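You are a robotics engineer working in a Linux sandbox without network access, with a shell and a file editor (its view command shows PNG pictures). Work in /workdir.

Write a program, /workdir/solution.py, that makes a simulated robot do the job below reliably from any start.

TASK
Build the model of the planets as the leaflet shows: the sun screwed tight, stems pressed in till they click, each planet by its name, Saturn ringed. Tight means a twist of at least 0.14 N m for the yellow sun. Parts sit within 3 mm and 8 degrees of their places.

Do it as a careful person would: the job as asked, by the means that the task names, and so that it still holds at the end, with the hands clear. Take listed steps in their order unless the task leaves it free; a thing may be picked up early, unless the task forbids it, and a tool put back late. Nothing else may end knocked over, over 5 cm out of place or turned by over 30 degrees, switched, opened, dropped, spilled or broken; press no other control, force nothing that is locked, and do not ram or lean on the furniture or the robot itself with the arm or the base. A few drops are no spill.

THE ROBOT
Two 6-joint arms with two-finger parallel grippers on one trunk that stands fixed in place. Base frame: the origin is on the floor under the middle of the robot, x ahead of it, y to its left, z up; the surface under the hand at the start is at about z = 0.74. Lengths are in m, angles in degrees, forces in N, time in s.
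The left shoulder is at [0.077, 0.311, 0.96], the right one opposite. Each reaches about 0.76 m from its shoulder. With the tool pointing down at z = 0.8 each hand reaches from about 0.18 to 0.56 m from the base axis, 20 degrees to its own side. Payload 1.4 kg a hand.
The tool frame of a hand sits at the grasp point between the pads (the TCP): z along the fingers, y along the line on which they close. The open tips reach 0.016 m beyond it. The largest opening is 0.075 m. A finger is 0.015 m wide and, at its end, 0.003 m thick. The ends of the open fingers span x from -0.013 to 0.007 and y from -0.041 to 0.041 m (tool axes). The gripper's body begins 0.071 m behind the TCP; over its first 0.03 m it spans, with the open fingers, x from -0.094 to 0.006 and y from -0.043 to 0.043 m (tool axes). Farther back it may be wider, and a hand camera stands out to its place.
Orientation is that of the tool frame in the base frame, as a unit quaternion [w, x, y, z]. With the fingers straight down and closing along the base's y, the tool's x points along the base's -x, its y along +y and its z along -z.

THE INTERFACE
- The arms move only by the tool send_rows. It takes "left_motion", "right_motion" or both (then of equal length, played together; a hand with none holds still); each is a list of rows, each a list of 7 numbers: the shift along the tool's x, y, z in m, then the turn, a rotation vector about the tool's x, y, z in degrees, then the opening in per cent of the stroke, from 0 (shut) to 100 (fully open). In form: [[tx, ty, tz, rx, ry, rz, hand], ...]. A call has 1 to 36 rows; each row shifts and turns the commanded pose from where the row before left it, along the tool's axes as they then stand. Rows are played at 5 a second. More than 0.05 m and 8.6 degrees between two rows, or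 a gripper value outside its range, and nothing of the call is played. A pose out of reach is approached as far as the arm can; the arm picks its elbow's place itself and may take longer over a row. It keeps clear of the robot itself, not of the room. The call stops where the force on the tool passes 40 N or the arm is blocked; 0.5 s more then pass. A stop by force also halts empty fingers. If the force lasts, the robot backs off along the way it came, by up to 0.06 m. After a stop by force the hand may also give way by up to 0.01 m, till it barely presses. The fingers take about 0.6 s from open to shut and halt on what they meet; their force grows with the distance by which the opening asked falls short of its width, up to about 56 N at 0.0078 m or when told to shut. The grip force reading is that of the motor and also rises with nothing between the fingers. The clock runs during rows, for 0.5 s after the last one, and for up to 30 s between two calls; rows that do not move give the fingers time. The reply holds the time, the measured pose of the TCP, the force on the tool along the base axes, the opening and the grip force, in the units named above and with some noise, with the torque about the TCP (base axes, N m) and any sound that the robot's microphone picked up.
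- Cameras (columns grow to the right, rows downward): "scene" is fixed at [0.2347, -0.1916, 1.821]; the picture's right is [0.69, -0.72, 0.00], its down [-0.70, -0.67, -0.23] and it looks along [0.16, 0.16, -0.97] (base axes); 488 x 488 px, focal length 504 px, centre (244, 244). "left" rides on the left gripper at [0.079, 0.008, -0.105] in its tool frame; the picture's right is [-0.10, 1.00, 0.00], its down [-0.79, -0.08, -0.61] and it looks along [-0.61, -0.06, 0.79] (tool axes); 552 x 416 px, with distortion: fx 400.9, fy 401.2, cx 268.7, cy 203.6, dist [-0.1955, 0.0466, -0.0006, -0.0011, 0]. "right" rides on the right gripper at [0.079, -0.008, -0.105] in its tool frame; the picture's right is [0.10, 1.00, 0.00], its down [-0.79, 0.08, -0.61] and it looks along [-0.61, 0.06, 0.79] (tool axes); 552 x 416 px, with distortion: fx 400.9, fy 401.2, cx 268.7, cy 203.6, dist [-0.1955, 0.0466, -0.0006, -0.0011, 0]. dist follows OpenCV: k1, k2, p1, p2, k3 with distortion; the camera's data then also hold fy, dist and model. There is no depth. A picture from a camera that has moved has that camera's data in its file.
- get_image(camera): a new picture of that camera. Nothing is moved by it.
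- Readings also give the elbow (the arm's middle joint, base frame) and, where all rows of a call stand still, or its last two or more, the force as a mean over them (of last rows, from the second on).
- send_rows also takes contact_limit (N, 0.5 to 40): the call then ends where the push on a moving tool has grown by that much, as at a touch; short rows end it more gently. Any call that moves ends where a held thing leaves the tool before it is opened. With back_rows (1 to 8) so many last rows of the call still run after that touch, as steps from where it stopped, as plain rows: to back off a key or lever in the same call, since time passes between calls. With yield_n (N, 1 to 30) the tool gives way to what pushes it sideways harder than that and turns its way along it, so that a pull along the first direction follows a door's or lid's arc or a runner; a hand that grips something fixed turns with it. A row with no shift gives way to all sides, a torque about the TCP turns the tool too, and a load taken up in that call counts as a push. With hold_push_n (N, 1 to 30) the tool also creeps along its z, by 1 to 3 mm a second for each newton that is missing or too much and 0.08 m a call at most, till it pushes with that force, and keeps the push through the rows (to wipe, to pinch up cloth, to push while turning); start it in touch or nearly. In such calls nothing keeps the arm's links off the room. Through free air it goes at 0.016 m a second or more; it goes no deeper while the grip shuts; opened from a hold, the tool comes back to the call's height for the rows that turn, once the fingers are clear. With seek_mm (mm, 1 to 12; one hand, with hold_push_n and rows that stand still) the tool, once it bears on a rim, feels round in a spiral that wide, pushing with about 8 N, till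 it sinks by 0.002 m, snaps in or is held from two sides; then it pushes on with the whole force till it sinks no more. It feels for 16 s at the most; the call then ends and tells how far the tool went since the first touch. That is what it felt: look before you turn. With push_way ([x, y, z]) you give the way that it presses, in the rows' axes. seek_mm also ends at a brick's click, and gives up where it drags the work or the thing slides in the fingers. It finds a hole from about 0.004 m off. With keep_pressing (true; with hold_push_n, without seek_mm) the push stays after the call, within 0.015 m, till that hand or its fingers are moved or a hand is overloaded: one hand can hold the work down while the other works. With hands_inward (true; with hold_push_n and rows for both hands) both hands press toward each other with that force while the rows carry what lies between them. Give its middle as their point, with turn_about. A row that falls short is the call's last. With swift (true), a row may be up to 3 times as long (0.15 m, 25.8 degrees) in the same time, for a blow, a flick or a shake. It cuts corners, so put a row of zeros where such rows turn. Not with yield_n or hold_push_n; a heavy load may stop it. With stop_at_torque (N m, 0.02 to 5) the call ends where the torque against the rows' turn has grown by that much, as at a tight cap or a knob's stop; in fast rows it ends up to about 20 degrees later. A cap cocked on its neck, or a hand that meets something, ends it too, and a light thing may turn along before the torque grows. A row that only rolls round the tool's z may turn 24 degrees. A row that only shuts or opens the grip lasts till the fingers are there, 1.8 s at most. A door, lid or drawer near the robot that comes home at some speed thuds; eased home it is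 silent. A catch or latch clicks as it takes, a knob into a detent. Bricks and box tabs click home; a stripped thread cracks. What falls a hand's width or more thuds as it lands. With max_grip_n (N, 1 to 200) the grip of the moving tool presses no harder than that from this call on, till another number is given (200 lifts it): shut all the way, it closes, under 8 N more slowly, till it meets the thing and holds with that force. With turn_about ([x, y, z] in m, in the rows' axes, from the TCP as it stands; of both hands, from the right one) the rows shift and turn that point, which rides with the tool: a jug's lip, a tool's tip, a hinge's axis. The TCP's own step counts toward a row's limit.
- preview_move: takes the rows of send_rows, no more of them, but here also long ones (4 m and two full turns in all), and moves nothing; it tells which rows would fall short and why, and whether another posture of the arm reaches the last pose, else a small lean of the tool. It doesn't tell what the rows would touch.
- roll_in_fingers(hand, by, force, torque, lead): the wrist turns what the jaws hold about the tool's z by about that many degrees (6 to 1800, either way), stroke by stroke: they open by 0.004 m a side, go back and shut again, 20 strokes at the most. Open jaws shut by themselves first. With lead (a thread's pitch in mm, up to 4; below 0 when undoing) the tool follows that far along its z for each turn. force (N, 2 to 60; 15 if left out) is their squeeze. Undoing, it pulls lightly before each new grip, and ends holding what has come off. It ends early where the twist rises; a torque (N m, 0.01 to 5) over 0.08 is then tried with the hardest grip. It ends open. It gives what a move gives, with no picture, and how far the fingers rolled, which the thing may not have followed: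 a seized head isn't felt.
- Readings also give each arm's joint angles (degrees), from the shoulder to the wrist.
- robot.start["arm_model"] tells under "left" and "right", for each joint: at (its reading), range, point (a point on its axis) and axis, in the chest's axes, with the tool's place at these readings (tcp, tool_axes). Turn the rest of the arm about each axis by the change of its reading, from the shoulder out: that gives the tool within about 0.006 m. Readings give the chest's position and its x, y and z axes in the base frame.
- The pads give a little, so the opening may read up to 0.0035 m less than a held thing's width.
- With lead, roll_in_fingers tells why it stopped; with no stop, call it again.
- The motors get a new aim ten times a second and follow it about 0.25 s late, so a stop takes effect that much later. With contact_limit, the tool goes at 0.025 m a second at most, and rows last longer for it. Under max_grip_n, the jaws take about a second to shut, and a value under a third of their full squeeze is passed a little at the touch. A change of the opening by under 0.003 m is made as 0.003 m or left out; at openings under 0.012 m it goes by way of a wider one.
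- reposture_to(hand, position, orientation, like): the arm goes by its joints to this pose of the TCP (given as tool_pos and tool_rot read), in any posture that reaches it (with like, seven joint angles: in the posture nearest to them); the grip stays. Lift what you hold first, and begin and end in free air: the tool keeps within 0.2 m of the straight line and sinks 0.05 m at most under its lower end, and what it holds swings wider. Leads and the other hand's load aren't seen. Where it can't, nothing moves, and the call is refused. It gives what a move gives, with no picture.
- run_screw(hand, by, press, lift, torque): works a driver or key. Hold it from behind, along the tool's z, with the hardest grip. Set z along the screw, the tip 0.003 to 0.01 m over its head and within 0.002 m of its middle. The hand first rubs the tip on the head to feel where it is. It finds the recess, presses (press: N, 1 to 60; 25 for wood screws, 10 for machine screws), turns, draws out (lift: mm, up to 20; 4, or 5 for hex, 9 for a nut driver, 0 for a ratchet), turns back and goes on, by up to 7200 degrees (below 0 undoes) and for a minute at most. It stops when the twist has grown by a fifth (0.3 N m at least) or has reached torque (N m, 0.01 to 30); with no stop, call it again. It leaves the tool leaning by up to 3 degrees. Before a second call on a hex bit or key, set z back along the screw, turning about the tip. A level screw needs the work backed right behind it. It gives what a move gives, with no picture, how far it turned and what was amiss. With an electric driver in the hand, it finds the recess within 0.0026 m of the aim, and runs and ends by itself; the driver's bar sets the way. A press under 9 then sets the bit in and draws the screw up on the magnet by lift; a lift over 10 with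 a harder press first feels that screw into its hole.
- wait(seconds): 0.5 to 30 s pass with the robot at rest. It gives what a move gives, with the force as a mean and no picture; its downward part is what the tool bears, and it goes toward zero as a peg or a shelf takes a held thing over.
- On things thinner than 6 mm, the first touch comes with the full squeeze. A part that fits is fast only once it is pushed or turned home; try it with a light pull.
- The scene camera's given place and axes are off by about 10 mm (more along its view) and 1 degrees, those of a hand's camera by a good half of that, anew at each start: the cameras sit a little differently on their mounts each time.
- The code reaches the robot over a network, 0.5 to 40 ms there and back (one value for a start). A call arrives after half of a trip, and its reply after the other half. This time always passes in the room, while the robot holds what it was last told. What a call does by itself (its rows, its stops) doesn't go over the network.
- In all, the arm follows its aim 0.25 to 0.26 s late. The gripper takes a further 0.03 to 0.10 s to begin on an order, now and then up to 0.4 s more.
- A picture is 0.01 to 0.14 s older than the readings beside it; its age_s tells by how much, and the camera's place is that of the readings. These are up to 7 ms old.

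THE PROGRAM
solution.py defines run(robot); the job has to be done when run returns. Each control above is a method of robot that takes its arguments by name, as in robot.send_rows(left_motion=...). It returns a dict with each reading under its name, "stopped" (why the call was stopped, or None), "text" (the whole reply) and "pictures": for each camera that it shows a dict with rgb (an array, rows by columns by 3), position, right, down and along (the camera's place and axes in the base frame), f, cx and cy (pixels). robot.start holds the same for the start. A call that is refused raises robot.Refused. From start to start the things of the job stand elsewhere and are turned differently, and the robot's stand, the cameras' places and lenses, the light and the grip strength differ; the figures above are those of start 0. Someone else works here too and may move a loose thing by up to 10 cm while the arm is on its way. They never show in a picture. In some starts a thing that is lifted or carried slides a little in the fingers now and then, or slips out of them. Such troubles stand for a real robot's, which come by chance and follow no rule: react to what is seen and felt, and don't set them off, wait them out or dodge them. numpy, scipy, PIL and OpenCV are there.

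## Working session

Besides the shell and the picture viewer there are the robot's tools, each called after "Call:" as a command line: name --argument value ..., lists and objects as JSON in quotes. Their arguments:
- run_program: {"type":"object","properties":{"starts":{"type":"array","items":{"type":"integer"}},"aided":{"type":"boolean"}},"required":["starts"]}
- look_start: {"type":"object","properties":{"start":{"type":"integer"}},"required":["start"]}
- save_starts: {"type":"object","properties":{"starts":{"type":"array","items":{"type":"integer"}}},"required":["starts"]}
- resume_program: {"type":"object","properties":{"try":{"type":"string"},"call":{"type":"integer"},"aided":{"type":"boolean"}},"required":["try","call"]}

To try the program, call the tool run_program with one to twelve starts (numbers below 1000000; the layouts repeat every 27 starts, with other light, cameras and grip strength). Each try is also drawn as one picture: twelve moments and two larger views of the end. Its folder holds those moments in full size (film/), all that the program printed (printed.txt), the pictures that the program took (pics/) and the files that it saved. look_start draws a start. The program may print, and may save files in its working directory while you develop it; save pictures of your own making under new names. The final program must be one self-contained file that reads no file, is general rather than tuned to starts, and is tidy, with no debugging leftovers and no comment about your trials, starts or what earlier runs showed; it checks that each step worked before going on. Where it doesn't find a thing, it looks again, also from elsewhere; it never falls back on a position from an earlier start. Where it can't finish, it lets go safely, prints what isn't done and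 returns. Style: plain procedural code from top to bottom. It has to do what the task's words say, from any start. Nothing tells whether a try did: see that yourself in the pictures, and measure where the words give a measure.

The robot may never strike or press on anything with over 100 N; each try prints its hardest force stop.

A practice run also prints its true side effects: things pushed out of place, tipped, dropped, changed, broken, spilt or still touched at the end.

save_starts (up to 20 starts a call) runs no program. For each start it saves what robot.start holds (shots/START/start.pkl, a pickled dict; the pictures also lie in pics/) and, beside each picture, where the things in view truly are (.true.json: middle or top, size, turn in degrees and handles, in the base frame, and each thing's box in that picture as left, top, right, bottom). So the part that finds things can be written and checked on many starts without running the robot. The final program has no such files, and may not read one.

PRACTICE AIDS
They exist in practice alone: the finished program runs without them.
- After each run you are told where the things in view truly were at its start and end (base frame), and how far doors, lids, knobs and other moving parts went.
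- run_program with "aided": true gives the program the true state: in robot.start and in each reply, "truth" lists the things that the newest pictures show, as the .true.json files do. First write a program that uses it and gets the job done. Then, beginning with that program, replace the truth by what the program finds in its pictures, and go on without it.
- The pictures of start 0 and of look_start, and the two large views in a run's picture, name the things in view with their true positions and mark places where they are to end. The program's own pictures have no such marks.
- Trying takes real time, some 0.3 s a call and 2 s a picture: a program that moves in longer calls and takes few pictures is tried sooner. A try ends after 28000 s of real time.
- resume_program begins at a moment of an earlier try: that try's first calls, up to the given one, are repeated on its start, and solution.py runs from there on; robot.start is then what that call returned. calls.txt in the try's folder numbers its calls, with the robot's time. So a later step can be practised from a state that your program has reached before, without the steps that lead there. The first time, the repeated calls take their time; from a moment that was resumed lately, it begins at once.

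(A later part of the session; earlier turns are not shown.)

```bash
cd /workdir/dev; cat m2_board.py m3_parts.py
```

```text
# ------------------------------------------------------------------- pictures

def look(hand):
    """A new picture with its lens, and the camera's and the tool's true poses."""
    picture = S.robot.get_image(camera=hand)['pictures'][hand]
    rgb = cv2.GaussianBlur(picture['rgb'].astype(np.float32), (0, 0), 0.6)
    view = SimpleNamespace(
        hand=hand, rgb=rgb, root=np.sqrt(rgb + 10), read=reading(hand), gap=gap_now(hand),
        focal=np.array([picture['f'], picture.get('fy', picture['f'])]),
        centre=np.array([picture['cx'], picture['cy']]) - 0.5,
        dist=np.array(picture.get('dist', np.zeros(5)), float),
        tints=cv2.blur(np.log((rgb[..., ::2] + 10) / (rgb[..., 1:2] + 10)), (3, 3)),
        bright=rgb @ np.float32([0.3, 0.5, 0.2]),
        blue=(rgb[..., 2] - rgb[..., 0]) / (rgb[..., 2] + rgb[..., 0] + 20))
    across, down = cv2.Sobel(view.root, -1, 1, 0) / 8, cv2.Sobel(view.root, -1, 0, 1) / 8
    view.grain = cv2.GaussianBlur(np.dstack([(across * across).sum(2), (across * down).sum(2),
                                             (down * down).sum(2)]), (0, 0), 1.3)
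    return aim(view)


def aim(view):
    view.tool = true_pose(view.hand, view.read)
    view.camera = view.tool @ camera_mount(view.hand, S.errors[view.hand])
    return view


def project(view, points, camera=None):
    local = place(inverse(view.camera if camera is None else camera), points)
    x, y = np.moveaxis(np.clip(local[..., :2] / np.maximum(local[..., 2:], 1e-4), -3, 3), -1, 0)
    k1, k2, p1, p2, k3 = view.dist
    r2 = x * x + y * y
    gain = 1 + r2 * (k1 + r2 * (k2 + r2 * k3))
    return np.stack([x * gain + 2 * p1 * x * y + p2 * (r2 + 2 * x * x),
                     y * gain + 2 * p2 * x * y + p1 * (r2 + 2 * y * y)], -1) * view.focal + view.centre


def rays_of(view, pixels):
    """The directions in which these pixels look."""
    flat = cv2.undistortPoints(((pixels - view.centre) / view.focal)[:, None], np.eye(3), view.dist)[:, 0]
    return np.c_[flat, np.ones(len(flat))] @ view.camera[:3, :3].T


def tinted(view, tint):
    """Where the picture has this tint."""
    return norm((view.tints - np.float32(S.cast[view.hand] + tint[:2])) / np.float32(tint[2:])) < 1


def learn_cast(hand, views):
    """The table's tint in this hand's camera: the commonest of the warm ones."""
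    tints = np.vstack([view.tints[::4, ::4].reshape(-1, 2) for view in views])
    cast = np.median(tints[tints[:, 0] - tints[:, 1] > 0.2], 0)
    S.cast[hand] = np.median(tints[norm(tints - cast) < 0.1], 0)


def in_picture(view, pixels, border=4):
    return np.all((pixels > border) & (pixels < np.array(view.bright.shape[::-1]) - 1 - border), -1)


def sample(image, pixels):
    grid = np.float32(pixels).reshape(-1, 2)
    count = len(grid)
    grid = np.pad(grid, ((0, 256 - count % 256), (0, 0))).reshape(-1, 256, 2)
    values = cv2.remap(image, grid, None, cv2.INTER_LINEAR, borderMode=cv2.BORDER_REPLICATE)
    return values.reshape((-1,) + image.shape[2:])[:count].reshape(pixels.shape[:-1] + image.shape[2:])


def viewpoint(target, heading, tilt, distance):
    """The tool pose from which the camera sees `target` this far away, just off the fingertips."""
    ahead = np.array([0.079, 0, -0.105]) + distance * unit(np.array([-0.5, 0, 0.866]))
    return tool_pose(np.asarray(target), heading, tilt, ahead)


def outline_pixels(view, points, tangents):
    """Pixels of an anticlockwise outline, with its outward normals in the picture."""
    pixels = project(view, points)
    along = unit(project(view, points + 1e-4 * tangents) - pixels)
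    return pixels, np.stack([-along[..., 1], along[..., 0]], -1)


def profiles(image, pixels, normals, reach):
    """The image along each normal, in half pixels, averaged over three lines."""
    offsets = np.arange(-reach - 5, reach + 5.1, 0.5)
    lines = pixels[:, None] + normals[:, None] * offsets[:, None]
    sideways = (normals[:, ::-1] * [1, -1])[:, None]
    return sum(sample(image, lines + k * sideways) for k in (-1, 0, 1)) / 3, offsets


def crossing(view, pixels, normals):
    """From -1 to 1: how clearly an edge crosses each normal squarely."""
    xx, xy, yy = np.moveaxis(sample(view.grain, pixels), -1, 0)
    x, y = np.moveaxis(normals, -1, 0)
    return (2 * (xx * x * x + 2 * xy * x * y + yy * y * y) - xx - yy) / (xx + yy + 0.012)


def best_peaks(response, allowed, offsets, reach, least):
    """Offset of the best peak on each profile, and whether there is one."""
    before, after = np.roll(response, 1, 1), np.roll(response, -1, 1)
    peak = allowed & (response >= before) & (response > after) & (response > least)
    peak &= np.abs(offsets) <= reach
    worth = peak * np.sqrt(np.abs(response)) * np.exp(-0.5 * (offsets / reach) ** 2)
    at = np.arange(len(response)), worth.argmax(1)
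    bend = np.minimum(before[at] + after[at] - 2 * response[at], -1e-6)
    return offsets[at[1]] + 0.25 * np.clip((before[at] - after[at]) / bend, -2, 2), peak[at]


def fit_outline(view, outline, detect, spread, reaches, blur=0.0):
    """Draw a model's outline onto the edges in the picture. Returns the model's
    unknowns, their covariance and, for each outline point, whether it lies on an edge."""
    x = np.zeros(len(spread))
    for reach in reaches:
        pixels, normals = outline_pixels(view, *outline(x))
        offsets, found = detect(x, pixels, normals, reach)
        found &= in_picture(view, pixels)
        edges = pixels + normals * offsets[:, None]

        def misses(x):
            return ((project(view, outline(x)[0]) - edges) * normals).sum(1)[found] / (0.7 + 0.7 * blur)
        x, miss, covariance = solve(misses, x, spread, reach / 3.5, 2)
    agrees = found.copy()
    agrees[found] = np.abs(miss) < 1.3
    return x, covariance, agrees


def match_patterns(view, camera, images, patterns, middle, reach, yaws, cell):
    """Score, place and yaw of the best match of these flat patterns within `reach` of `middle`."""
    size, margin = len(patterns[0]), round(reach / cell)
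    steps = (np.arange(size + 2 * margin) - size // 2 - margin) * cell
    x, y = np.meshgrid(steps, steps)
    pixels = project(view, middle + np.stack([x, y, 0 * x], -1), camera)
    maps = [sample(np.float32(image), pixels) * in_picture(view, pixels, 0) for image in images]
    matches = []
    for yaw in yaws:
        turn = cv2.getRotationMatrix2D((size // 2, size // 2), -float(yaw), 1)
        scores = sum(cv2.matchTemplate(image, cv2.warpAffine(pattern, turn, (size, size)), cv2.TM_CCORR)
                     for image, pattern in zip(maps, patterns))
        _, score, _, at = cv2.minMaxLoc(scores)
        matches.append((score, *(middle[:2] + (np.array(at) - margin) * cell), yaw))
    return max(matches)


# ------------------------------------------------------------------ the board

ORBIT, RIM, FAR_EDGE, NEAR_EDGE = range(4)


def hole(name):
    return np.r_[HOLES[name], 0.0]


def board_lines(eye):
    """Points, tangents and kinds of the board's orbits, free rims and edges."""
    parts = []
    for name in HOLES:
        radius = norm(hole(name) - POST)
        y = np.linspace(-0.063, 0.063, 36)
        y = y[(np.abs(y - 0.0255) > 0.006) & (y > -0.053) & (np.abs(y - hole(name)[1]) > 0.008)]
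        angles = np.degrees(np.arcsin(y / radius))
        parts.append((POST + radius * level(angles), level(angles + 90), ORBIT))
        if name not in S.placed:
            angles = np.arange(15, 360, 30)
            parts.append((hole(name) + HOLE_RIM * level(angles), level(angles + 90), RIM))
    for side in range(4):
        out, along = level(90 * side), level(90 * side + 90)
        distance, half = BOARD_HALF[side % 2], BOARD_HALF[1 - side % 2]
        steps = np.arange(0.008 - half, half - 0.004, 0.008)[:, None]
        parts.append((distance * out + steps * along, along + 0 * steps,
                      NEAR_EDGE if eye @ out > distance else FAR_EDGE))
    return (np.vstack([part[0] for part in parts]), np.vstack([part[1] for part in parts]),
            np.concatenate([np.full(len(part[0]), part[2]) for part in parts]))


def track_board(view, guess, spread, reaches=(8, 6, 4, 3, 2)):
    """The board's pose as this view shows it, from a near guess; None if it doesn't fit."""
    points, tangents, kinds = board_lines(place(inverse(guess), view.camera[:3, 3]))
    kind = kinds[:, None]

    def moved(x):
        return shifted(turned(guess, x[:3], view.tool[:3, 3]), x[3:])

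    def outline(x):
        frame = moved(x)
        return place(frame, points), tangents @ frame[:3, :3].T

    def detect(x, pixels, normals, reach):
        bright, offsets = profiles(view.bright, pixels, normals, reach)
        blue = profiles(view.blue, pixels, normals, reach)[0]
        slope = ndimage.gaussian_filter1d(bright, 1.6, axis=1, order=1)
        ridge = -4 * ndimage.gaussian_filter1d(bright, 2.0, axis=1, order=2)
        inner, outer = np.roll(blue, 8, 1), np.roll(blue, -8, 1)
        allowed = np.select(
            [kind == ORBIT, kind == RIM, kind == FAR_EDGE],
            [(inner > 0.12) & (outer > 0.12), (outer > 0.12) & (np.roll(blue, 3, 1) < 0),
             (inner > 0.12) & (outer < -0.06)], (inner > 0.12) & (np.roll(blue, -3, 1) > 0.12))
        response = np.select([kind == ORBIT, kind == FAR_EDGE], [ridge, slope], -slope)
        return best_peaks(response, allowed, offsets, reach, 1.2)

    x, _, agrees = fit_outline(view, outline, detect, spread, reaches)
    pixels, normals = outline_pixels(view, *outline(x))
    open_blue = np.minimum(*[sample(view.blue, pixels + k * normals) for k in (-4, 4)]) > 0.12
    orbits = (kinds == ORBIT) & open_blue & in_picture(view, pixels)
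    if orbits.sum() < (25 if reaches[0] > 8 else 12) or agrees[orbits].mean() < 0.75 or agrees[kinds != ORBIT].sum() < 15:
        return None
    return moved(x)


def board_pattern(cell):
    """The board from above: where it is blue, and where it is printed on."""
    steps = np.arange(-round(0.2 / cell), round(0.2 / cell) + 1) * cell
    x, y = np.meshgrid(steps, steps)
    beyond = np.maximum(np.abs(x) - BOARD_HALF[0], np.abs(y) - BOARD_HALF[1])
    ink = np.zeros(x.shape)
    for hx, hy in HOLES.values():
        orbit = np.abs(np.hypot(x - POST[0], y) - np.hypot(hx - POST[0], hy)) < cell / 2
        label = (np.abs(x - hx) < 0.019) & (np.abs(y - hy + 0.02) < 0.004)
        ink = np.max([ink, 0.5 * orbit * (x > POST[0]), 0.7 * label,
                      np.hypot(x - hx, y - hy) < HOLE_RIM], 0)
    ink = ndimage.gaussian_filter(ink, 0.002 / cell) - ndimage.gaussian_filter(ink, 0.009 / cell)
    return np.float32(np.where(beyond < 0, 1, -1.0 * (beyond < 0.02))), np.float32(ink * (beyond < 0))


def match_board(view, camera, middle, reach, yaws, cell):
    """The flat pose near `middle` at which the board's pattern best matches the picture."""
    cover = cv2.morphologyEx(np.uint8(view.blue > 0.12), cv2.MORPH_CLOSE, np.ones((13, 13))) > 0
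    red = view.rgb[..., 0]
    ink = np.clip((red - cv2.medianBlur(np.uint8(red), 21)) / 60, 0, 1) * cover
    images = 1.0 * cover - (view.blue < -0.1) * ~cover, 25 * cv2.blur(ink, (3, 3))
    return match_patterns(view, camera, images, board_pattern(cell), np.r_[middle[:2], BOARD_TOP],
                          reach, yaws, cell)[1:]


def search_board(view, calibrated=True):
    """The board's pose, wherever it lies in this view; None if it isn't seen."""
    spread = np.repeat([0.01, 0.005] if calibrated else [0.05, 0.02], 3)
    leans = [0 * UP] + list(np.outer([0.012 if calibrated else 0.06], level(np.arange(0, 360, 60))).reshape(-1, 3))
    eye, ray = view.camera[:3, 3], view.camera[:3, 2]
    middle = eye + ray * min((BOARD_TOP - eye[2]) / min(ray[2], -0.1), 0.35)
    for lean in leans:
        camera = turned(view.camera, lean, view.tool[:3, 3])
        x, y, yaw = match_board(view, camera, middle, 0.24, np.arange(0, 360, 4), 0.004)
        for flip in (0, 180):
            near = match_board(view, camera, np.array([x, y]), 0.04, yaw + flip + np.arange(-6, 6.1, 1.5), 0.002)
            board = track_board(view, view.camera @ inverse(camera) @ flat_pose(*near), spread,
                                (12, 10, 8, 6, 4, 3, 2))
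            if board is not None:
                return board
    return None


def flattened(board):
    return flat_pose(*board[:2, 3], bearing(board[:3, 0]))


def pin(part, spot):
    """Note that this part stands on the board at this spot of the board's frame."""
    part.state, part.spot, part.seen_from = 'placed', spot, None
    part.frame, part.doubt = axis_pose(place(S.board, spot), UP), spread_of(0.004, 0.0005)
    return part


def set_board(board):
    """Note the board's pose, and with it that of all that is built on it."""
    S.board = board
    for part in S.parts:
        if part.state == 'placed':
            pin(part, part.spot)


def see_board(view):
    """Bring the board's pose up to date from this view; False if it doesn't show it."""
    board = track_board(view, flattened(S.board), np.array([0.006, 0.006, 0.01, 0.003, 0.003, 0.002]))
    if board is None:
        board = search_board(view)
    if board is not None:
        set_board(board)
    return board is not None


def views_of(hand, target, shots):
    """Views of a place from those headings, tilts and distances that are in reach."""
    for roll, tilt, distance in shots:
        heading = radial(hand, target) + roll
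        for closer, steeper in product(np.arange(0, 0.2, 0.02), (0, 10, 20, 28)):
            tool = viewpoint(target - closer * level(heading - roll), heading, tilt - steeper, distance)
            tool = shifted(tool, max(S.clear_height - tool[2, 3], 0) * UP)
            if reachable(hand, tool, 4) and place(tool, [0.089, 0, -0.119])[0] > 0.17:
                travel(hand, tool, min(tool[2, 3], TRAVEL_HEIGHT))
                yield look(hand)
                break


def find_board(hand):
    """Look over the board again, from farther off and from several places if need be."""
    here = S.board[:3, 3]
    for target in [here] + [here + 0.12 * level(angle) for angle in (0, 90, 270, 180)]:
        for view in views_of(hand, target, [(0, 0, 0.3), (40, 5, 0.32)]):
            if see_board(view):
                return view
    raise Failed('the board was not found')


# ---------------------------------------------------------------- calibration

def fingertip(view, side):
    return np.array([0.005, side * (view.gap / 2 + 0.0012), 0.016])


def fingertip_pixels(views):
    """Where the open fingertips are in these views: they stay dark whatever lies behind."""
    lightest = np.max([view.bright / np.median(view.bright[:110]).clip(110) for view in views], 0)
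    tips = []
    for side in (-1, 1):
        view = views[0]
        tip, root = project(view, place(view.tool, fingertip(view, side) - [[0, 0, 0], [0, 0, 0.01]]))
        down = unit(root - tip)
        across = np.array([down[1], -down[0]])
        u, v = np.meshgrid(np.arange(-70, 70, 0.25), np.arange(-60, 80, 0.25))
< truncated lines 317-407 >
...erp(-z, -levels[:, 0], column) for column in levels.T[1:]]
        x, y = np.meshgrid(np.linspace(x0, x1, 2 + int((x1 - x0) / spacing)),
                           np.linspace(y0, y1, 2 + int((y1 - y0) / spacing)))
        skin = (x == x0) | (x == x1) | (y == y0) | (y == y1) | (z == levels[0, 0])
        points.append(np.c_[x[skin], y[skin], np.full(skin.sum(), z)])
    return np.vstack(points)


FINGER = loft([(0.016, -0.010, 0.005, 0, 0.003), (0.0, -0.027, 0.006, 0, 0.007),
               (-0.06, -0.094, 0.006, 0, 0.027), (-0.072, -0.094, 0.006, 0, 0.03)], 0.004)
BODY = loft([(-0.064, -0.094, 0.006, -0.06, 0.06), (-0.101, -0.094, 0.006, -0.06, 0.06),
             (-0.19, -0.08, 0.0, -0.035, 0.035)], 0.008)
CAMERA = loft([(-0.099, 0.081, 0.097, -0.03, 0.03), (-0.109, 0.069, 0.107, -0.03, 0.03),
               (-0.129, 0.0, 0.107, -0.03, 0.03), (-0.139, 0.0, 0.097, -0.03, 0.03)], 0.005)


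def fingers(gap):
    return [(FINGER + [0, gap / 2, 0]) * [1, side, 1] for side in (-1, 1)]


def unhidden(view, depth=1.0, others=()):
    """Where in the picture neither the hand nor these parts hide what lies this far from the camera."""
    mask = np.ones(view.bright.shape, np.uint8)
    solids = [place(view.tool, solid) for solid in fingers(view.gap) + [BODY[BODY[:, 2] > -0.102]]]
    for points in solids + [place(part.frame, part.shape.skin) for part in others]:
        local = place(inverse(view.camera), points)
        near = (local[:, 2] > 0.01) & (norm(local) < depth) & (norm(local[:, :2]) < 1.4 * local[:, 2])
        if near.any():
            hull = cv2.convexHull(np.int32(project(view, points[near]).round()))
            cv2.fillConvexPoly(mask, hull, 0)
            cv2.polylines(mask, [hull], True, 0, 7)
    return mask


# ------------------------------------------------------------------ the parts

def inside(shape, points):
    radius, z = norm(points[..., :2]), points[..., 2]
    result = (norm(points) < shape.ball) & (z > shape.bottom)
    for low, high, outer in shape.tubes:
        result |= (z > low) & (z < high) & (radius < outer) & (radius >= shape.bore)
    return result


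def shape_of(tubes=(), ball=0.0, bottom=None, bore=0.0):
    """A body of revolution: tubes (z from, z to, radius), and a ball with a flat bottom."""
    shape = SimpleNamespace(
        ball=ball, tubes=tubes, bore=bore,
        bottom=min(tube[0] for tube in tubes) if bottom is None else bottom,
        top=max([ball] + [tube[1] for tube in tubes]),
        radius=max([ball] + [tube[2] for tube in tubes]))
    rings = [(ball * np.cos(angle), max(ball * np.sin(angle), shape.bottom))
             for angle in np.arange(-1.5, 1.58, 0.002 / ball)] if ball else []
    for low, high, outer in tubes:
        rings += [(outer, z) for z in np.arange(low, high, 0.002)]
        rings += [(radius, high) for radius in np.arange(outer, bore, -0.002)]
    shape.skin = np.vstack([radius * level(np.linspace(0, 360, 4 + int(abs(radius) * 3200))) + z * UP
                            for radius, z in rings])
    return shape


def stem_shape(body):
    return shape_of([(-0.010, 0, 0.003), (0, body, 0.006), (body, body + 0.008, 0.0025)])


SHAPES = {name: shape_of([(-0.002, 0, 0.021)] if name == 'Saturn' else [], radius, -depth)
          for name, (radius, depth, _) in BALLS.items()}
SHAPES.update({kind: stem_shape(body) for kind, body in STEM_BODY.items()})
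SHAPES.update({
    'ring': shape_of([(-0.002, 0.002, 0.029)], bore=0.0185),
    'post': shape_of([(0, 0.002, 0.014), (0.008, POST_SHOULDER, 0.007), (POST_SHOULDER, 0.041, 0.0025)]),
    'hole': shape_of([(0, 0, HOLE_RIM)], bore=0.00315),
    'rack hole': shape_of([(0, 0, 0.0035)]),
})


def spread_of(turn, shift):
    """The covariance of a pose with these spreads of its turn and its shift."""
    return np.diag(np.r_[np.broadcast_to(turn, 3), np.broadcast_to(shift, 3)] ** 2)


def new_part(kind, frame, turn=0.01, shift=0.003, state='loose'):
    """A thing with its pose and the doubt about it. It is loose, racked, held or placed."""
    return SimpleNamespace(kind=kind, shape=SHAPES[kind], frame=frame, doubt=spread_of(turn, shift),
                           state=state, seen_from=None)


def tint_of(kind):
    return BALLS[kind][2] if kind in BALLS else TINTS[kind]


def middle_of(part):
    return place(part.frame, STEM_BODY.get(part.kind, 0) / 2 * UP)


def gleams(part):
    """Whether this is a silver stem on its side. It mirrors the table then, and shows
    only the band that mirrors the room above."""
    return part.kind == 'short' and 45 < lean_of(part.frame) < 135


def silver(view):
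    """From 0 to 1: where the picture has the tint of that band, which lies between the wood's and the tray's."""
    cool = (view.tints - S.cast[view.hand]) @ np.float32([-1, 1])
    tray = np.median(np.r_[cool[tinted(view, TINTS['tray']) & (unhidden(view) > 0)], np.full(2000, 0.49)])
    likeness = np.clip(np.minimum(cool / 0.3, (tray - cool) / 0.09), 0, 1)
    return cv2.morphologyEx(np.float32(likeness), cv2.MORPH_OPEN, np.ones((3, 3)))


def outward_signs(view, points, outward, normals):
    return np.sign(((project(view, points + 0.001 * outward) - project(view, points)) * normals).sum(-1))


def contours(shape, eye, count, sky=None):
    """Points, tangents and outward directions of a shape's contours and rims, as seen from
    each `eye` in its own frame, hidden ones included; or those of the band that mirrors `sky`."""
    facing = np.degrees(np.arctan2(eye[..., 1], eye[..., 0]))[..., None]
    around, lines = (np.arange(count) + 0.5) * 360 / count, []
    if shape.ball:
        toward, across = unit(eye)[..., None, :], level(facing + 90)
        sine = shape.ball / norm(eye)[..., None, None]
        cos, sin = level(around)[:, :1], level(around)[:, 1:2]
        upward = np.cross(toward, across)
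        outward = toward * sine + np.sqrt(1 - sine ** 2) * (across * cos + upward * sin)
        lines.append((shape.ball * outward, upward * cos - across * sin, outward))
    for low, high, outer in shape.tubes:
        steps = np.arange(low + 0.0015, high - 0.001, 0.05 / count)[:, None]
        if sky is None:
            middle, half = facing, np.degrees(np.arccos(np.minimum(outer / norm(eye[..., :2]), 1)))[..., None]
            angles = facing + around[::2 if outer < 0.0031 else 1]
        else:
            middle, half = facing + wrap(bearing(sky) - facing) / 2, 48
            angles = middle + np.linspace(-36, 36, count // 4)
        for z in sorted({low, high}):
            outward = level(angles) if sky is None else np.sign(2 * z - low - high) * UP + 0 * level(angles)
            edge = 0.7 * outer if outer < 0.0031 and z in (shape.bottom, shape.top) else outer
            lines.append((edge * level(angles) + z * UP, level(angles + 90), outward))
            if shape.bore:
                lines.append((shape.bore * level(angles) + z * UP, level(angles + 90), -outward))
        for side in (-1, 1):
            outward = level(middle + side * half) + 0 * steps
            lines.append((outer * outward + steps * UP, UP + 0 * outward,
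                          outward if sky is None else level(middle + side * (half + 70)) + 0 * steps))
    return [np.concatenate(column, -2) for column in zip(*lines)]


def seen_contours(view, part):
    """Those of a part's contours that nothing hides, and their share of all that face the camera."""
    shape, eye = part.shape, place(inverse(part.frame), view.camera[:3, 3])
    sky = part.frame[2, :3] if gleams(part) else None
    points, tangents, outward = contours(shape, eye, 48 if shape.radius > 0.007 else 24, sky)
    steps = np.arange(0.0005, 0.06, 0.0005)[:, None]
    starts, rays = (points + 0.0002 * outward)[:, None], unit(eye - points)[:, None] * steps
    sunk = part.kind in STEM_BODY and part.state in ('racked', 'placed')
    shown = ~inside(shape, starts + rays).any(1) & (points[:, 2] >= (0 if sunk else shape.bottom) - 1e-6)
    if part.kind in ('ring', 'Saturn'):
        shown &= ~inside(shape, starts - rays).any(1)
    pixels = project(view, place(part.frame, points))
    others = [other for other in S.parts if norm(middle_of(other) - middle_of(part)) > 0.005]
    clear = in_picture(view, pixels) & (sample(unhidden(view, norm(eye) - 0.004, others), pixels) > 0)
    return [line[shown & clear] for line in (points, tangents, outward)], clear[shown].mean()


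def fit_part(view, part, reaches):
    """The part as this view shows it, with the share of its contours that is in sight
    and the share of those that lie on edges."""
    (points, tangents, outward), in_sight = seen_contours(view, part)
    fit = SimpleNamespace(**dict(vars(part), in_sight=in_sight, quality=0.0))
    if len(points) < 12:
        return fit
    root = np.linalg.cholesky(part.doubt + 1e-12 * np.eye(6))
    image = silver(view) if gleams(part) else view.root

    def moved(x):
        change = root @ x[:6]
        return pose(rot(change[:3]) @ part.frame[:3, :3], part.frame[:3, 3] + change[3:])

    def outline(x):
        frame = moved(x)
        return place(frame, points + 0.0002 * x[6] * outward), tangents @ frame[:3, :3].T

    def detect(x, pixels, normals, reach):
        values, offsets = profiles(image, pixels, normals, reach)
        step = ndimage.gaussian_filter1d(values, 1.6, axis=1, order=1)
        if gleams(part):
            signs = outward_signs(view, place(part.frame, points), outward @ part.frame[:3, :3].T, normals)
            return best_peaks(-step * signs[:, None], True, offsets, reach, 0.035)
        square = crossing(view, pixels[:, None] + normals[:, None] * offsets[:, None], normals[:, None])
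        return best_peaks(norm(step), square > 0.15, offsets, reach, 0.07)

    blur = 0.0005 * view.focal[0] / norm(part.frame[:3, 3] - view.camera[:3, 3]) if gleams(part) else 0
    x, covariance, agrees = fit_outline(view, outline, detect, np.ones(7), [reach + blur for reach in reaches], blur)
    fit.frame, fit.doubt = moved(x), root @ covariance[:6, :6] @ root.T
    fit.quality = agrees.mean() * (norm(x[:6]) < 5)
    if gleams(part):
        sides = np.where(tangents[:, 2] > 0, np.sign(np.cross(points, part.frame[2, :3])[:, 2]), 2 * outward[:, 2])
        fit.quality = (fit.quality * min(agrees[sides == side].mean() for side in set(sides))) ** 0.5
    return fit


def tint_share(view, ball):
    """How much of the ball's side that faces the camera has its tint."""
    eye = place(inverse(ball.frame), view.camera[:3, 3])
    pixels = project(view, place(ball.frame, ball.shape.skin[unit(ball.shape.skin) @ unit(eye) > 0.6]))
    clear = in_picture(view, pixels) & (sample(unhidden(view, norm(eye) - 0.004), pixels) > 0)
    return sample(np.float32(tinted(view, tint_of(ball.kind))), pixels)[clear].sum() / max(clear.sum(), 1)


def track(view, part):
    """Bring a part's pose up to date from this view; False if the view doesn't show it there."""
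    guess = SimpleNamespace(**vars(part))
    if part.seen_from is not None and part.state != 'held':
        way = inverse(part.seen_from) @ view.camera
        drift = 0.0001 + 0.008 * norm(way[:3, 3]) + 0.002 * norm(rotvec(way))
        guess.doubt = part.doubt + spread_of(2 * drift, drift)
    pixels = np.sqrt(np.trace(guess.doubt[3:, 3:]) / 3) * view.focal[0] / norm(part.frame[:3, 3] - view.camera[:3, 3])
    fits = [fit_part(view, guess, [reach for reach in (24, 16, 11, 7, 5) if reach < widest] + [4, 3, 2])
            for widest in (2 * pixels, 4 * pixels + 6)]
    fit = max(fits, key=lambda fit: fit.quality)
    fit = max(fit, fit_part(view, SimpleNamespace(**dict(vars(guess), frame=fit.frame)), (3, 2)),
              key=lambda fit: fit.quality)
    part.quality, part.in_sight = fit.quality, fit.in_sight
    if fit.quality < (0.6 if part.kind in BALLS and part.kind != 'Saturn' else 0.5) or fit.in_sight < 0.25:
        return False
    if part.kind in BALLS and tint_share(view, fit) < (0.15 if part.kind == 'Earth' else 0.4):
        return False
    part.frame, part.doubt, part.seen_from = fit.frame, fit.doubt, view.camera
    return True


def edge_scores(view, part, middles):
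    """For the part at each of these places, how well its contours follow edges in the picture."""
    axes, origins = part.frame[:3, :3], middles + part.frame[:3, 3] - middle_of(part)
    points, tangents, outward = contours(part.shape, (view.camera[:3, 3] - origins) @ axes,
                                         20 if part.shape.radius > 0.007 else 8, axes[2] if gleams(part) else None)
    points = origins[:, None] + points @ axes.T
    pixels, normals = outline_pixels(view, points, tangents @ axes.T)
    if gleams(part):
        image, step = silver(view), 3 * normals * outward_signs(view, points, outward @ axes.T, normals)[..., None]
        scores = sample(image, pixels - step) - sample(image, pixels + step)
    else:
        scores = crossing(view, pixels, normals)
    return (scores * in_picture(view, pixels) * sample(unhidden(view), pixels)).mean(1)


def spot(view, kind):
    """A loose part of this kind that the view shows and that isn't one of the known parts, or None."""
    shape, eye, lying = SHAPES[kind], view.camera[:3, 3], kind in STEM_BODY
    free = unhidden(view, 1.0, S.parts)
    likely = cv2.blur(np.float32(tinted(view, tint_of(kind))), (7, 7)) > 0.5
    if kind in ('ring', 'Earth'):
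        likely = cv2.dilate(np.uint8(likely), np.ones((round(2500 * shape.radius),) * 2)) > 0
    if kind == 'short':
        likely = cv2.blur(silver(view), (7, 7)) > 0.6
    pixels = 3.0 * np.argwhere((likely & (free > 0))[::3, ::3])[:, ::-1]
    if not len(pixels):
        return None
    rays, rest = rays_of(view, pixels), shape.radius if lying else -shape.bottom
    floor = np.full(len(rays), TRAY_FLOOR)
    for _ in range(2):
        middles = eye + rays * ((floor + rest - eye[2]) / np.minimum(rays[:, 2], -0.05))[:, None]
        floor = floor_at(middles)
    middles = middles[(middles[:, 0] > 0.15) & (middles[:, 0] < 0.7) & (norm(middles - eye) < 0.42)]
    guesses = []
    for axis in level(np.arange(0, 180, 12)) if lying else [UP]:
        if len(middles):
            scores = edge_scores(view, new_part(kind, axis_pose(0 * UP, axis)), middles)
            guesses += [(scores[index], middles[index], axis) for index in np.argsort(-scores)[:60]]
    fits, tried = [], []
    for score, middle, axis in sorted(guesses, key=lambda guess: -guess[0]):
        if score > 0.15 and len(tried) < 4 and all(norm(middle - other) > 0.008 for other in tried):
            tried.append(middle)
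            for way in (axis, -axis) if lying else (axis,):
                part = new_part(kind, axis_pose(middle - STEM_BODY.get(kind, 0) / 2 * way, way),
                                0.1 if lying else 0.01, (0.004, 0.004, 0.003))
                if track(view, part) and part.in_sight > 0.7 and part.quality > (0.55 if lying or shape.tubes else 0.75):
                    fits.append(part)
    return max(fits, key=lambda part: part.quality, default=None)
```

```bash
cd /workdir/dev; sed -n 305,420p m2_board.py; sed -n 1,16p m3_parts.py
```

```text
def fingertip_pixels(views):
    """Where the open fingertips are in these views: they stay dark whatever lies behind."""
    lightest = np.max([view.bright / np.median(view.bright[:110]).clip(110) for view in views], 0)
    tips = []
    for side in (-1, 1):
        view = views[0]
        tip, root = project(view, place(view.tool, fingertip(view, side) - [[0, 0, 0], [0, 0, 0.01]]))
        down = unit(root - tip)
        across = np.array([down[1], -down[0]])
        u, v = np.meshgrid(np.arange(-70, 70, 0.25), np.arange(-60, 80, 0.25))
        patch = sample(lightest, tip + u[..., None] * across + v[..., None] * down)
        dark = patch < cv2.threshold(np.uint8(np.clip(patch, 0, 1) * 255), 0, 1, cv2.THRESH_OTSU)[0] / 255
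        labels = ndimage.label(ndimage.binary_opening(dark, np.ones((9, 9))))[0]
        finger = labels == np.bincount(labels[-1], minlength=2)[1:].argmax() + 1
        top = finger.any(1).argmax()
        if top == 0 or not 16 < finger[top + 16].sum() < 70:
            return None
        tips.append(tip + u[0, finger[top + 16]].mean() * across + v[top, 0] * down)
    return np.array(tips)


def fit_errors():
    """The arms' errors and the board's places that best explain all sightings of it."""
    count = len(ERROR_SPREAD)
    guesses = {epoch: flattened(view.camera @ seen) for view, seen, epoch in S.sightings}

    def board_at(x, epoch):
        offset = x[2 * count + 3 * list(guesses).index(epoch):][:3]
        return guesses[epoch] @ pose(rot(offset[2] * UP), np.r_[offset[:2], 0])

    def misses(x):
        errors = dict(zip(HANDS, x[:2 * count].reshape(2, count)))
        result = []
        for view, seen, epoch in S.sightings:
            camera = true_pose(view.hand, view.read, errors[view.hand]) @ camera_mount(view.hand, errors[view.hand])
            miss = inverse(camera) @ board_at(x, epoch) @ inverse(seen)
            result += [rotvec(miss) / 0.003, (place(miss, 0.16 * UP) - 0.16 * UP) / 0.0008]
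        for hand, (view, pixels) in S.fingertips.items():
            tips = np.array([fingertip(view, side) for side in (-1, 1)])
            result.append((project(view, tips, camera_mount(hand, errors[hand])) - pixels).ravel() / 0.5)
        return np.concatenate(result)

    spread = np.r_[ERROR_SPREAD, ERROR_SPREAD, np.full(3 * len(guesses), 0.2)]
    x = np.r_[S.errors['left'], S.errors['right'], np.zeros(3 * len(guesses))]
    x = solve(misses, x, spread, steps=1)[0]
    x = solve(misses, x, spread, 3, 2)[0]
    S.errors = dict(zip(HANDS, x[:2 * count].reshape(2, count)))
    S.board = board_at(x, S.sightings[-1][2])
    for view in S.views:
        aim(view)


def sight_board(view):
    """Add this view of the board to the calibration, if it shows the board."""
    S.views.append(view)
    known = sum(old.hand == view.hand for old, _, _ in S.sightings)
    board = None
    if known:
        board = track_board(view, S.board, np.repeat([0.02, 0.008], 3), (12, 10, 8, 6, 4, 3, 2))
    if board is None:
        board = search_board(view, known > 3)
    if board is None:
        return False
    if known and (norm((board - S.board)[:2, 3]) > 0.02 or norm(rotvec(inverse(board) @ S.board)) > 0.08):
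        S.epoch += 1
    S.sightings.append((view, inverse(view.camera) @ board, S.epoch))
    if known < 4:
        fit_errors()
    return True


def calibrate(hand):
    """Find the board with this hand's camera and learn the arm's errors from views of it."""
    side = SIDE[hand]
    views = [look(hand)]
    places = [S.board[:3, 3]] + [np.array([x, y, BOARD_TOP]) for x in (0.46, 0.32) for y in (0.0, 0.16, -0.16)]
    if not any(sight_board(view) for target in places
               for view in views_of(hand, target, [(0, 0, 0.33), (30 * side, 5, 0.3)])):
        raise Failed('the board was not found')
    S.epoch += 1
    shots = [(-45, 20, 0.3), (-90, 0, 0.26), (-40, -8, 0.24), (0, 28, 0.27),
             (40, 15, 0.32), (85, 0, 0.25), (20, 0, 0.23)]
    for attempt in range(3):
        for view in views_of(hand, S.board[:3, 3] - 0.04 * attempt * level(0), shots):
            sight_board(view)
        pixels = fingertip_pixels(views + [view for view in S.views if view.hand == hand])
        if pixels is not None and sum(view.hand == hand for view, _, _ in S.sightings) > 5:
            S.fingertips[hand] = views[0], pixels
            fit_errors()
            learn_cast(hand, [view for view in S.views if view.hand == hand])
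            return
    raise Failed(f'the {hand} hand could not be calibrated')


# ------------------------------------------------------------------- the hand

def loft(levels, spacing):
    """Points on a solid with these rectangular sections (z, x from, x to, y from, y to)."""
    levels, points = np.array(levels), []
    for z in np.arange(levels[0, 0], levels[-1, 0] - 1e-6, -spacing):
        x0, x1, y0, y1 = [np.interp(-z, -levels[:, 0], column) for column in levels.T[1:]]
        x, y = np.meshgrid(np.linspace(x0, x1, 2 + int((x1 - x0) / spacing)),
                           np.linspace(y0, y1, 2 + int((y1 - y0) / spacing)))
        skin = (x == x0) | (x == x1) | (y == y0) | (y == y1) | (z == levels[0, 0])
        points.append(np.c_[x[skin], y[skin], np.full(skin.sum(), z)])
    return np.vstack(points)


FINGER = loft([(0.016, -0.010, 0.005, 0, 0.003), (0.0, -0.027, 0.006, 0, 0.007),
               (-0.06, -0.094, 0.006, 0, 0.027), (-0.072, -0.094, 0.006, 0, 0.03)], 0.004)
```

```bash
cd /workdir/dev; cat m4_table.py m5_grip.py
```

```text
# ------------------------------------------------------------------ the table

CELL = 0.002
GRID = np.stack(np.meshgrid(np.arange(0.1, 0.8, CELL), np.arange(-0.66, 0.7, CELL), 0, indexing='ij'), -1)[:, :, 0]
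SLAB_FRONT, SLAB_TOP, CLUTTER_TOP = 0.17, 0.855, 0.79


def cells_of(points):
    index = np.round((points[..., :2] - GRID[0, 0, :2]) / CELL).astype(int)
    return tuple(np.moveaxis(np.clip(index, 0, np.array(GRID.shape[:2]) - 1), -1, 0))


def disc(radius):
    size = 2 * round(radius / CELL) + 1
    return cv2.getStructuringElement(cv2.MORPH_ELLIPSE, (size, size))


def beyond(frame, half, points=GRID):
    """How far these points lie outside a flat rectangle."""
    return (np.abs(place(inverse(frame), points)[..., :2]) - half).max(-1)


def chart(view):
    """Enter in the table's map where this view shows bare wood, and where a tray or the board."""
    wood = tinted(view, TINTS['wood'])
    flat = wood | tinted(view, TINTS['tray']) | (view.blue > 0.2) & (view.rgb[..., 1] < 0.75 * view.rgb[..., 2])
    for known, image, height in ((S.bare, wood, TABLE), (S.low, flat, TRAY_RIM)):
        points = GRID + height * UP
        near = norm(points - view.camera[:3, 3]) < 0.5
        pixels = project(view, points[near])
        known[near] |= in_picture(view, pixels) & (sample(np.uint8(image) * unhidden(view, 1.0, S.parts), pixels) > 0)


def floor_at(points):
    """The height on which a part would rest at these places."""
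    height = np.where(cv2.blur(np.float32(S.bare), (35, 35))[cells_of(points)] > 0.4, TABLE, TRAY_FLOOR)
    if S.tray is not None:
        out = beyond(S.tray, TRAY_HALF, points)
        height = np.select([out < 0, out < 0.03], [TRAY_FLOOR, TABLE], height)
    return np.where(beyond(S.board, BOARD_HALF, points) < 0, BOARD_TOP, height)


def ground():
    """The heights of the table and of what stands on it, but for the board and the parts."""
    S.bare |= beyond(flattened(S.board), BOARD_HALF) < 0.01
    for part in S.parts:
        if part.state == 'loose' and floor_at(middle_of(part)) == TABLE:
            spots = np.zeros(S.bare.shape, np.uint8)
            spots[cells_of(place(part.frame, part.shape.skin))] = 1
            S.bare |= cv2.dilate(spots, disc(0.012)) > 0
    covered = cv2.morphologyEx(np.uint8(~S.bare), cv2.MORPH_OPEN, disc(0.006))
    heights = np.float32(np.where(covered, TRAY_RIM, TABLE))
    heights[cv2.erode(covered, disc(0.01)) > 0] = TRAY_FLOOR
    heights[cv2.morphologyEx(np.uint8(~S.low & ~S.bare), cv2.MORPH_OPEN, disc(0.04)) > 0] = CLUTTER_TOP
    if S.tray is not None:
        out, (x, y, _) = beyond(S.tray, TRAY_HALF), np.moveaxis(place(inverse(S.tray), GRID), -1, 0)
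        heights[out < 0.015] = TABLE
        heights[out < 0] = TRAY_RIM
        heights[out < -0.005] = TRAY_FLOOR
        for row in RACKS.values():
            heights[(np.abs(y - row) < 0.01) & (x > RACK_HOLES[0] - 0.014) & (x < RACK_HOLES[-1] + 0.014)] = RACK_TOP
        cross = np.sort(np.abs([x - RING_SEAT[0], y - RING_SEAT[1]]), 0)
        heights[(cross[0] < 0.004) & (cross[1] < 0.035)] = 0.753
    heights[GRID[..., 0] < SLAB_FRONT] = SLAB_TOP
    return heights


def relief(without=()):
    """The heights of everything that stands on the table, but for these parts."""
    heights = ground()
    heights[beyond(flattened(S.board), BOARD_HALF) < 0] = BOARD_TOP
    for part in S.parts:
        if part.state != 'held' and not any(part is other for other in without):
            points = place(part.frame, part.shape.skin)
            np.maximum.at(heights, cells_of(points), points[:, 2])
    return heights


def rack_hole(kind, index):
    return axis_pose(place(S.tray, [RACK_HOLES[index], RACKS[kind], 0]), UP)


def tray_pattern(cell):
    """The tray of the stems from above: grey, but for the ring and the sun, with wood round it."""
    steps = np.arange(-round(0.18 / cell), round(0.18 / cell) + 1) * cell
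    points = np.stack(np.meshgrid(steps, steps), -1)
    out = (np.abs(points) - TRAY_HALF).max(-1)
    pattern = np.where(out < 0, 1, -1.0 * (out < 0.014))
    pattern[np.minimum(norm(points - RING_SEAT), norm(points - SUN_SEAT)) < 0.029] = -1
    return np.float32(pattern),


def match_tray(view, middle, reach, yaws, cell):
    image = (1.0 * tinted(view, TINTS['tray']) - tinted(view, TINTS['wood'])) * unhidden(view)
    return match_patterns(view, view.camera, [image], tray_pattern(cell), np.r_[middle[:2], TRAY_FLOOR],
                          reach, yaws, cell)


def racked_stems(views, kind, shift):
    """The stems of this kind that the views show in their rack, each with the number of its hole."""
    stems = []
    for index in range(len(RACK_HOLES)):
        fits = [new_part(kind, rack_hole(kind, index), 0.01, (shift, shift, 0.0015), 'racked') for _ in views]
        worths = [track(view, fit) * fit.quality * fit.in_sight for view, fit in zip(views, fits)]
        empty = sum(hole_is_empty(view, new_part('rack hole', rack_hole(kind, index), 0.01, shift)) for view in views)
        if max(worths) > 0.5 and sum(worths) > empty:
            stems.append(fits[np.argmax(worths)])
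            stems[-1].slot = kind, index
            S.parts.append(stems[-1])
    return stems


def hole_is_empty(view, hole):
    """Whether the view shows this hole of a rack as a dark spot, whose pose it then has."""
    if not track(view, hole) or hole.quality < 0.8:
        return False
    middle, around = [sample(view.bright, project(view, place(hole.frame, radius * level(np.arange(0, 360, 30)))))
                      for radius in (0.0015, 0.006)]
    return middle.mean() < 0.6 * np.median(around)


def survey_views(hand, places):
    """Views of these places on the table, as far as they are in reach."""
    for x, y, roll in places:
        target = np.array([x, y, TRAY_FLOOR])
        yield from views_of(hand, target, [(roll, 0 if x < 0.55 else 10, 0.29)])


def find_tray(views):
    """Find the tray of the stems in these views, then look at it closely for the stems in its racks."""
    matches = [match_tray(view, np.array([0.5, 0.3]), 0.24, np.arange(0, 360, 6), 0.006) for view in views]
    for _, x, y, yaw in sorted(matches, reverse=True)[:3]:
        close = list(survey_views('left', [(x, y, roll) for roll in (-35, 0, 35)]))
        _, x, y, yaw = max(match_tray(view, np.array([x, y]), 0.04, yaw + np.arange(-8, 8.1), 0.002)
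                           for view in close)
        S.tray = flat_pose(x, y, yaw, RACK_TOP)
        stems = racked_stems(close, 'long', 0.004)
        if len(stems) > 1:
            found = np.array([stem.frame[:3, 3] for stem in stems])
            yaw = bearing(found[-1] - found[0])
            seats = np.array([[RACK_HOLES[stem.slot[1]], RACKS['long'], 0] for stem in stems])
            S.tray = flat_pose(*(found - seats @ rot(np.radians(yaw) * UP).T).mean(0)[:2], yaw, RACK_TOP)
            racked_stems(close, 'short', 0.002)
            return close
        S.parts = [part for part in S.parts if part.state != 'racked']
    raise Failed('the tray of the stems was not found')


def survey(hand):
    """Views of this hand's half of the table."""
    places = [(0.28, 0.1), (0.28, 0.27), (0.3, 0.44), (0.45, 0.46), (0.45, 0.31), (0.44, 0.15),
              (0.58, 0.14), (0.6, 0.29), (0.58, 0.44)]
    return survey_views(hand, [(x, SIDE[hand] * y, 0) for x, y in places])


def adopt(views, kind):
    """Add to the known parts the loose one of this kind that these views show best."""
    part = max(filter(None, (spot(view, kind) for view in views)), key=lambda part: part.quality, default=None)
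    if part is not None:
        part.doubt = part.doubt + spread_of(0, 0.002)
        S.parts.append(part)
    return part


def search(kind, near):
    """Look for a loose part round a place, then all over the table."""
    hands = sorted(HANDS, key=lambda hand: norm((near - shoulder(hand))[:2]))
    around = [(*near[:2], 0), (*near[:2], 40)] + [(*(near + 0.11 * level(angle))[:2], 0) for angle in (180, 90, 0, 270)]
    for hand, views in ((hands[0], survey_views(hands[0], around)), (hands[0], survey(hands[0])),
                        (hands[1], survey(hands[1]))):
        use(hand)
        for view in views:
            part = adopt([view], kind)
            chart(view)
            if part is not None:
                return part
    raise Failed(f'the {kind} part was not found')


# ------------------------------------------------------------ choosing a pose

PAD_MIDDLE = -0.003
HULL = np.vstack([BODY, CAMERA])


def room_maps(*without):
    """The relief, widened by three margins."""
    heights = relief(without)
    return [cv2.dilate(heights, disc(margin)) for margin in (0.002, 0.008, 0.016)]


def height_over(heights, points):
    return (points[:, 2] - heights[cells_of(points)]).min()


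def clearances(tool, gaps, maps):
    """How far the hand could sink from this pose, with narrow margins and with wide ones."""
    tips, hull = place(tool, np.vstack([finger for gap in gaps for finger in fingers(gap)])), place(tool, HULL)
    return [min(height_over(maps[wide], tips), height_over(maps[wide + 1], hull) - 0.003) for wide in (0, 1)]


def best_pose(hand, tools, gaps, maps, target, rise=0.03):
    """The cost and the pose of the best of these tool poses that is in reach and touches nothing."""
    options = []
    for tool in tools:
        room = min(joint_room(hand, tool), joint_room(hand, shifted(tool, rise * UP)))
        if room < -8:
            continue
        narrow, wide = clearances(tool, gaps, maps)
        sight = np.linspace(place(tool, [0.079, 0, -0.105]), target, 40)[:-6]
        if narrow > 0:
            roll = wrap(heading_of(tool) - radial(hand, tool[:3, 3]))
            options.append((0.15 * abs(roll) + 12 * (wide < 0) + 12 * (height_over(maps[1], sight) < 0)
                            + 0.4 * abs(tilt_of(tool) - 5) + 0.5 * max(25 - room, 0), tool))
    for cost, tool in sorted(options, key=lambda option: option[0]):
        if reachable(hand, tool, 4) and reachable(hand, shifted(tool, rise * UP), 2):
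            return cost, tool
    return np.inf, None


def all_round(hand, point, tilt, held):
    return [tool_pose(point, radial(hand, point) + roll, tilt, held) for roll in range(-110, 111, 10)]


def grip_of(part, tilt):
    """The height on the part at which the fingers take it, and that point in the tool frame."""
    if part.kind in STEM_BODY:
        return STEM_BODY[part.kind] - 0.013, np.array([PAD_MIDDLE, 0, 0.008])
    sink = 0.0055 if part.kind == 'ring' else min(-part.shape.bottom - 0.003, 0.012)
    beyond_middle = (sink - 0.008 * np.sin(np.radians(abs(tilt)))) / np.cos(np.radians(tilt))
    return 0.0, np.array([PAD_MIDDLE, 0, 0.016 - np.clip(beyond_middle, 0.003, 0.010)])


def gaps_for(part):
    """The fingers' gap when they hold this part, and when they pass it."""
    return 2 * part.shape.radius, min(2 * part.shape.radius + 0.014, STROKE)


def plan_transfer(part, seat, without=()):
    """The hand and the pose with which to take an upright part so that it can be set on `seat`."""
    take_maps, set_maps = room_maps(part), room_maps(part, *without)
    for hand in sorted(HANDS, key=lambda hand: norm((part.frame[:3, 3] - shoulder(hand))[:2])):
        plans = []
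        for tilt in range(0, 46, 5):
            height, held = grip_of(part, tilt)
            here, there = place(part.frame, height * UP), seat + height * UP
            cost, tool = best_pose(hand, all_round(hand, here, tilt, held), gaps_for(part), take_maps, here)
            if tool is not None:
                cost += best_pose(hand, all_round(hand, there, tilt, held), gaps_for(part), set_maps, seat)[0]
                plans.append((cost, tool))
        cost, tool = min(plans, key=lambda plan: plan[0], default=(np.inf, None))
        if cost < np.inf:
            return hand, tool
    raise Failed(f'no hand can bring the {part.kind} part to its place')


# --------------------------------------------------------- taking and holding

def carry(hand):
    """Move the held part's pose along with the tool."""
    part, tool = S.held[hand], tool_now(hand)
    way = tool @ inverse(part.carrier)
    turn = np.kron(np.eye(2), way[:3, :3])
    part.frame, part.doubt, part.carrier = way @ part.frame, turn @ part.doubt @ turn.T, tool
    return part


def play_in_fingers(hand, turn, shift):
    """The covariance of a slip: turns about the tool's axes and shifts along them."""
    axes = np.kron(np.eye(2), tool_now(hand)[:3, :3])
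    return axes @ spread_of(turn, shift) @ axes.T


def check_hold(hand):
    part = carry(hand)
    if gap_now(hand) < 2 * part.shape.radius - 0.009:
        raise Slipped(f'the {part.kind} part slipped out of the fingers')
    return part


def watch(hand):
    """A new view, from which the held part's pose in the fingers is brought up to date."""
    view = look(hand)
    part = check_hold(hand)
    part.doubt = part.doubt + play_in_fingers(hand, 0.001, 0.0001)
    if not track(view, part):
        doubt = part.doubt
        part.doubt = doubt + play_in_fingers(hand, (0.01, 0.1, 0.01), (0.001, 0.0003, 0.001)) + spread_of(0, (0, 0, 0.004))
        if not track(view, part):
            part.doubt = doubt
    return view


def relax(hand):
    """Take back the push that the command has built up."""
    follow(hand, [reading(hand)], 0.01, rest=1)


def come_to(hand, part, tool, opening, heights):
    """Bring the open fingers down to `tool`, which is kept in its place on the part as
    views on the way show it. False if they don't show it."""
    offset, seen = tool[:3, 3] - middle_of(part), 0
    S.opening[hand] = opening
    travel(hand, shifted(tool, heights[0] * UP))
    for height in heights[1:] + (0,):
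        seen += track(look(hand), part)
        if not seen:
            return False
        tool = pose(tool[:3, :3], middle_of(part) + offset)
        if not move(hand, shifted(tool, height * UP), 0.008):
            return False
        settle(hand, shifted(tool, height * UP), 0.0004 if height == 0 else 0.002)
    return True


def close_on(hand, part, force):
    """Shut the fingers on the part; False if they don't meet it."""
    grip(hand, 0, force)
    send(hand, [np.zeros(6)] * 2)
    if abs(gap_now(hand) + 0.001 - 2 * part.shape.radius) > 0.004:
        return False
    part.state, part.carrier, S.held[hand] = 'held', tool_now(hand), part
    across = part.carrier[:3, 1]
    part.frame = shifted(part.frame, across * (across @ (part.carrier[:3, 3] - middle_of(part))))
    part.doubt = part.doubt + play_in_fingers(hand, 0.01, (0.0003, 0.0005, 0.0003))
    return True


def let_go(hand, state):
    """Open the fingers and lift them off the part."""
    part = carry(hand)
    relax(hand)
    part.state, part.seen_from, S.held[hand] = state, None, None
    part.doubt = part.doubt + spread_of(0.02, 0.001)
    grip(hand, gaps_for(part)[1])
    return part


def rise(hand, height):
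    """Go straight up, as far as the reach allows."""
    tool = tool_now(hand)
    while height > 0.01 and not reachable(hand, shifted(tool, height * UP), 0.5):
        height -= 0.005
    return move(hand, shifted(tool, height * UP), 0.008)


# -------------------------------------------------------------------- fitting

def tool_over(hand, point, heading=None):
    """The tool pose that holds its part upright at this point."""
    part, tool = carry(hand), tool_now(hand)
    tool = axis_pose(point, UP) @ inverse(axis_pose(part.frame[:3, 3], part.frame[:3, 2])) @ tool
    if heading is not None:
        tool = turned(tool, np.radians(heading - heading_of(tool)) * UP, point)
    return tool


def locate(view, target):
    """Bring the pose of the thing that is to take the held part up to date from this view."""
    seen = target.state == 'placed' and see_board(view)
    if seen:
        pin(target, target.spot)
    return track(view, target) or seen


def bring(hand, target, seat_height):
    """Carry the held part to a place well over its seat on `target`; returns the hand's heading."""
    part, seat = check_hold(hand), target.frame[:3, 3] + seat_height * UP
    tools = [tool_over(hand, seat, radial(hand, seat) + roll) for roll in range(-110, 111, 10)]
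    tool = best_pose(hand, tools, gaps_for(part), room_maps(target), seat + part.shape.bottom * UP)[1]
    if tool is None:
        raise Failed(f'the {part.kind} part cannot be brought to its place')
    hang = tool[2, 3] - seat[2] - part.shape.bottom
    travel(hand, shifted(tool, 0.045 * UP), max(TRAVEL_HEIGHT, relief().max() + hang + 0.03))
    return heading_of(tool)


def foot_of(part):
    return place(part.frame, part.shape.bottom * UP)


def miss_of(hand, target, height):
    """The way from the held part's foot to the point at this height over the target."""
    return target.frame[:3, 3] + height * UP - foot_of(carry(hand))


def correction(hand, target, height):
    """The command that brings the held part upright, with its foot at this height over the target."""
    part, command = carry(hand), S.command[hand]
    foot = command[:3, 3] + foot_of(part) - tool_now(hand)[:3, 3]
    return shifted(turned(command, np.cross(part.frame[:3, 2], UP), foot), miss_of(hand, target, height))


def line_up(hand, target, heights):
    """Bring the held part's foot down over the target, in stages, by what the camera shows."""
    for height in heights:
        if not locate(watch(hand), target):
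            return False
        follow(hand, [correction(hand, target, height)], 0.004, rest=1)
    return True


def push(hand, base, force, sway=0.0):
    """From the command `base`, press the held part straight down with this force,
    while the wrist sways in a spiral that widens to so many degrees and closes again."""
    foot = base[:3, 3] + foot_of(carry(hand)) - tool_now(hand)[:3, 3]
    command = pushing(hand, base, -force * UP, foot)
    widths = np.interp(np.arange(34), [0, 28, 33], [0.3 * sway, sway, 0])[:34 if sway else 0]
    swaying = [bent(hand, command, np.radians(width * np.r_[0, 0, 0, level(50 * index)[:2] * [1, 1.4], 0]))
               for index, width in enumerate(widths)]
    return follow(hand, [command] + swaying, 0.012 if sway else 0.006, rest=1)
```

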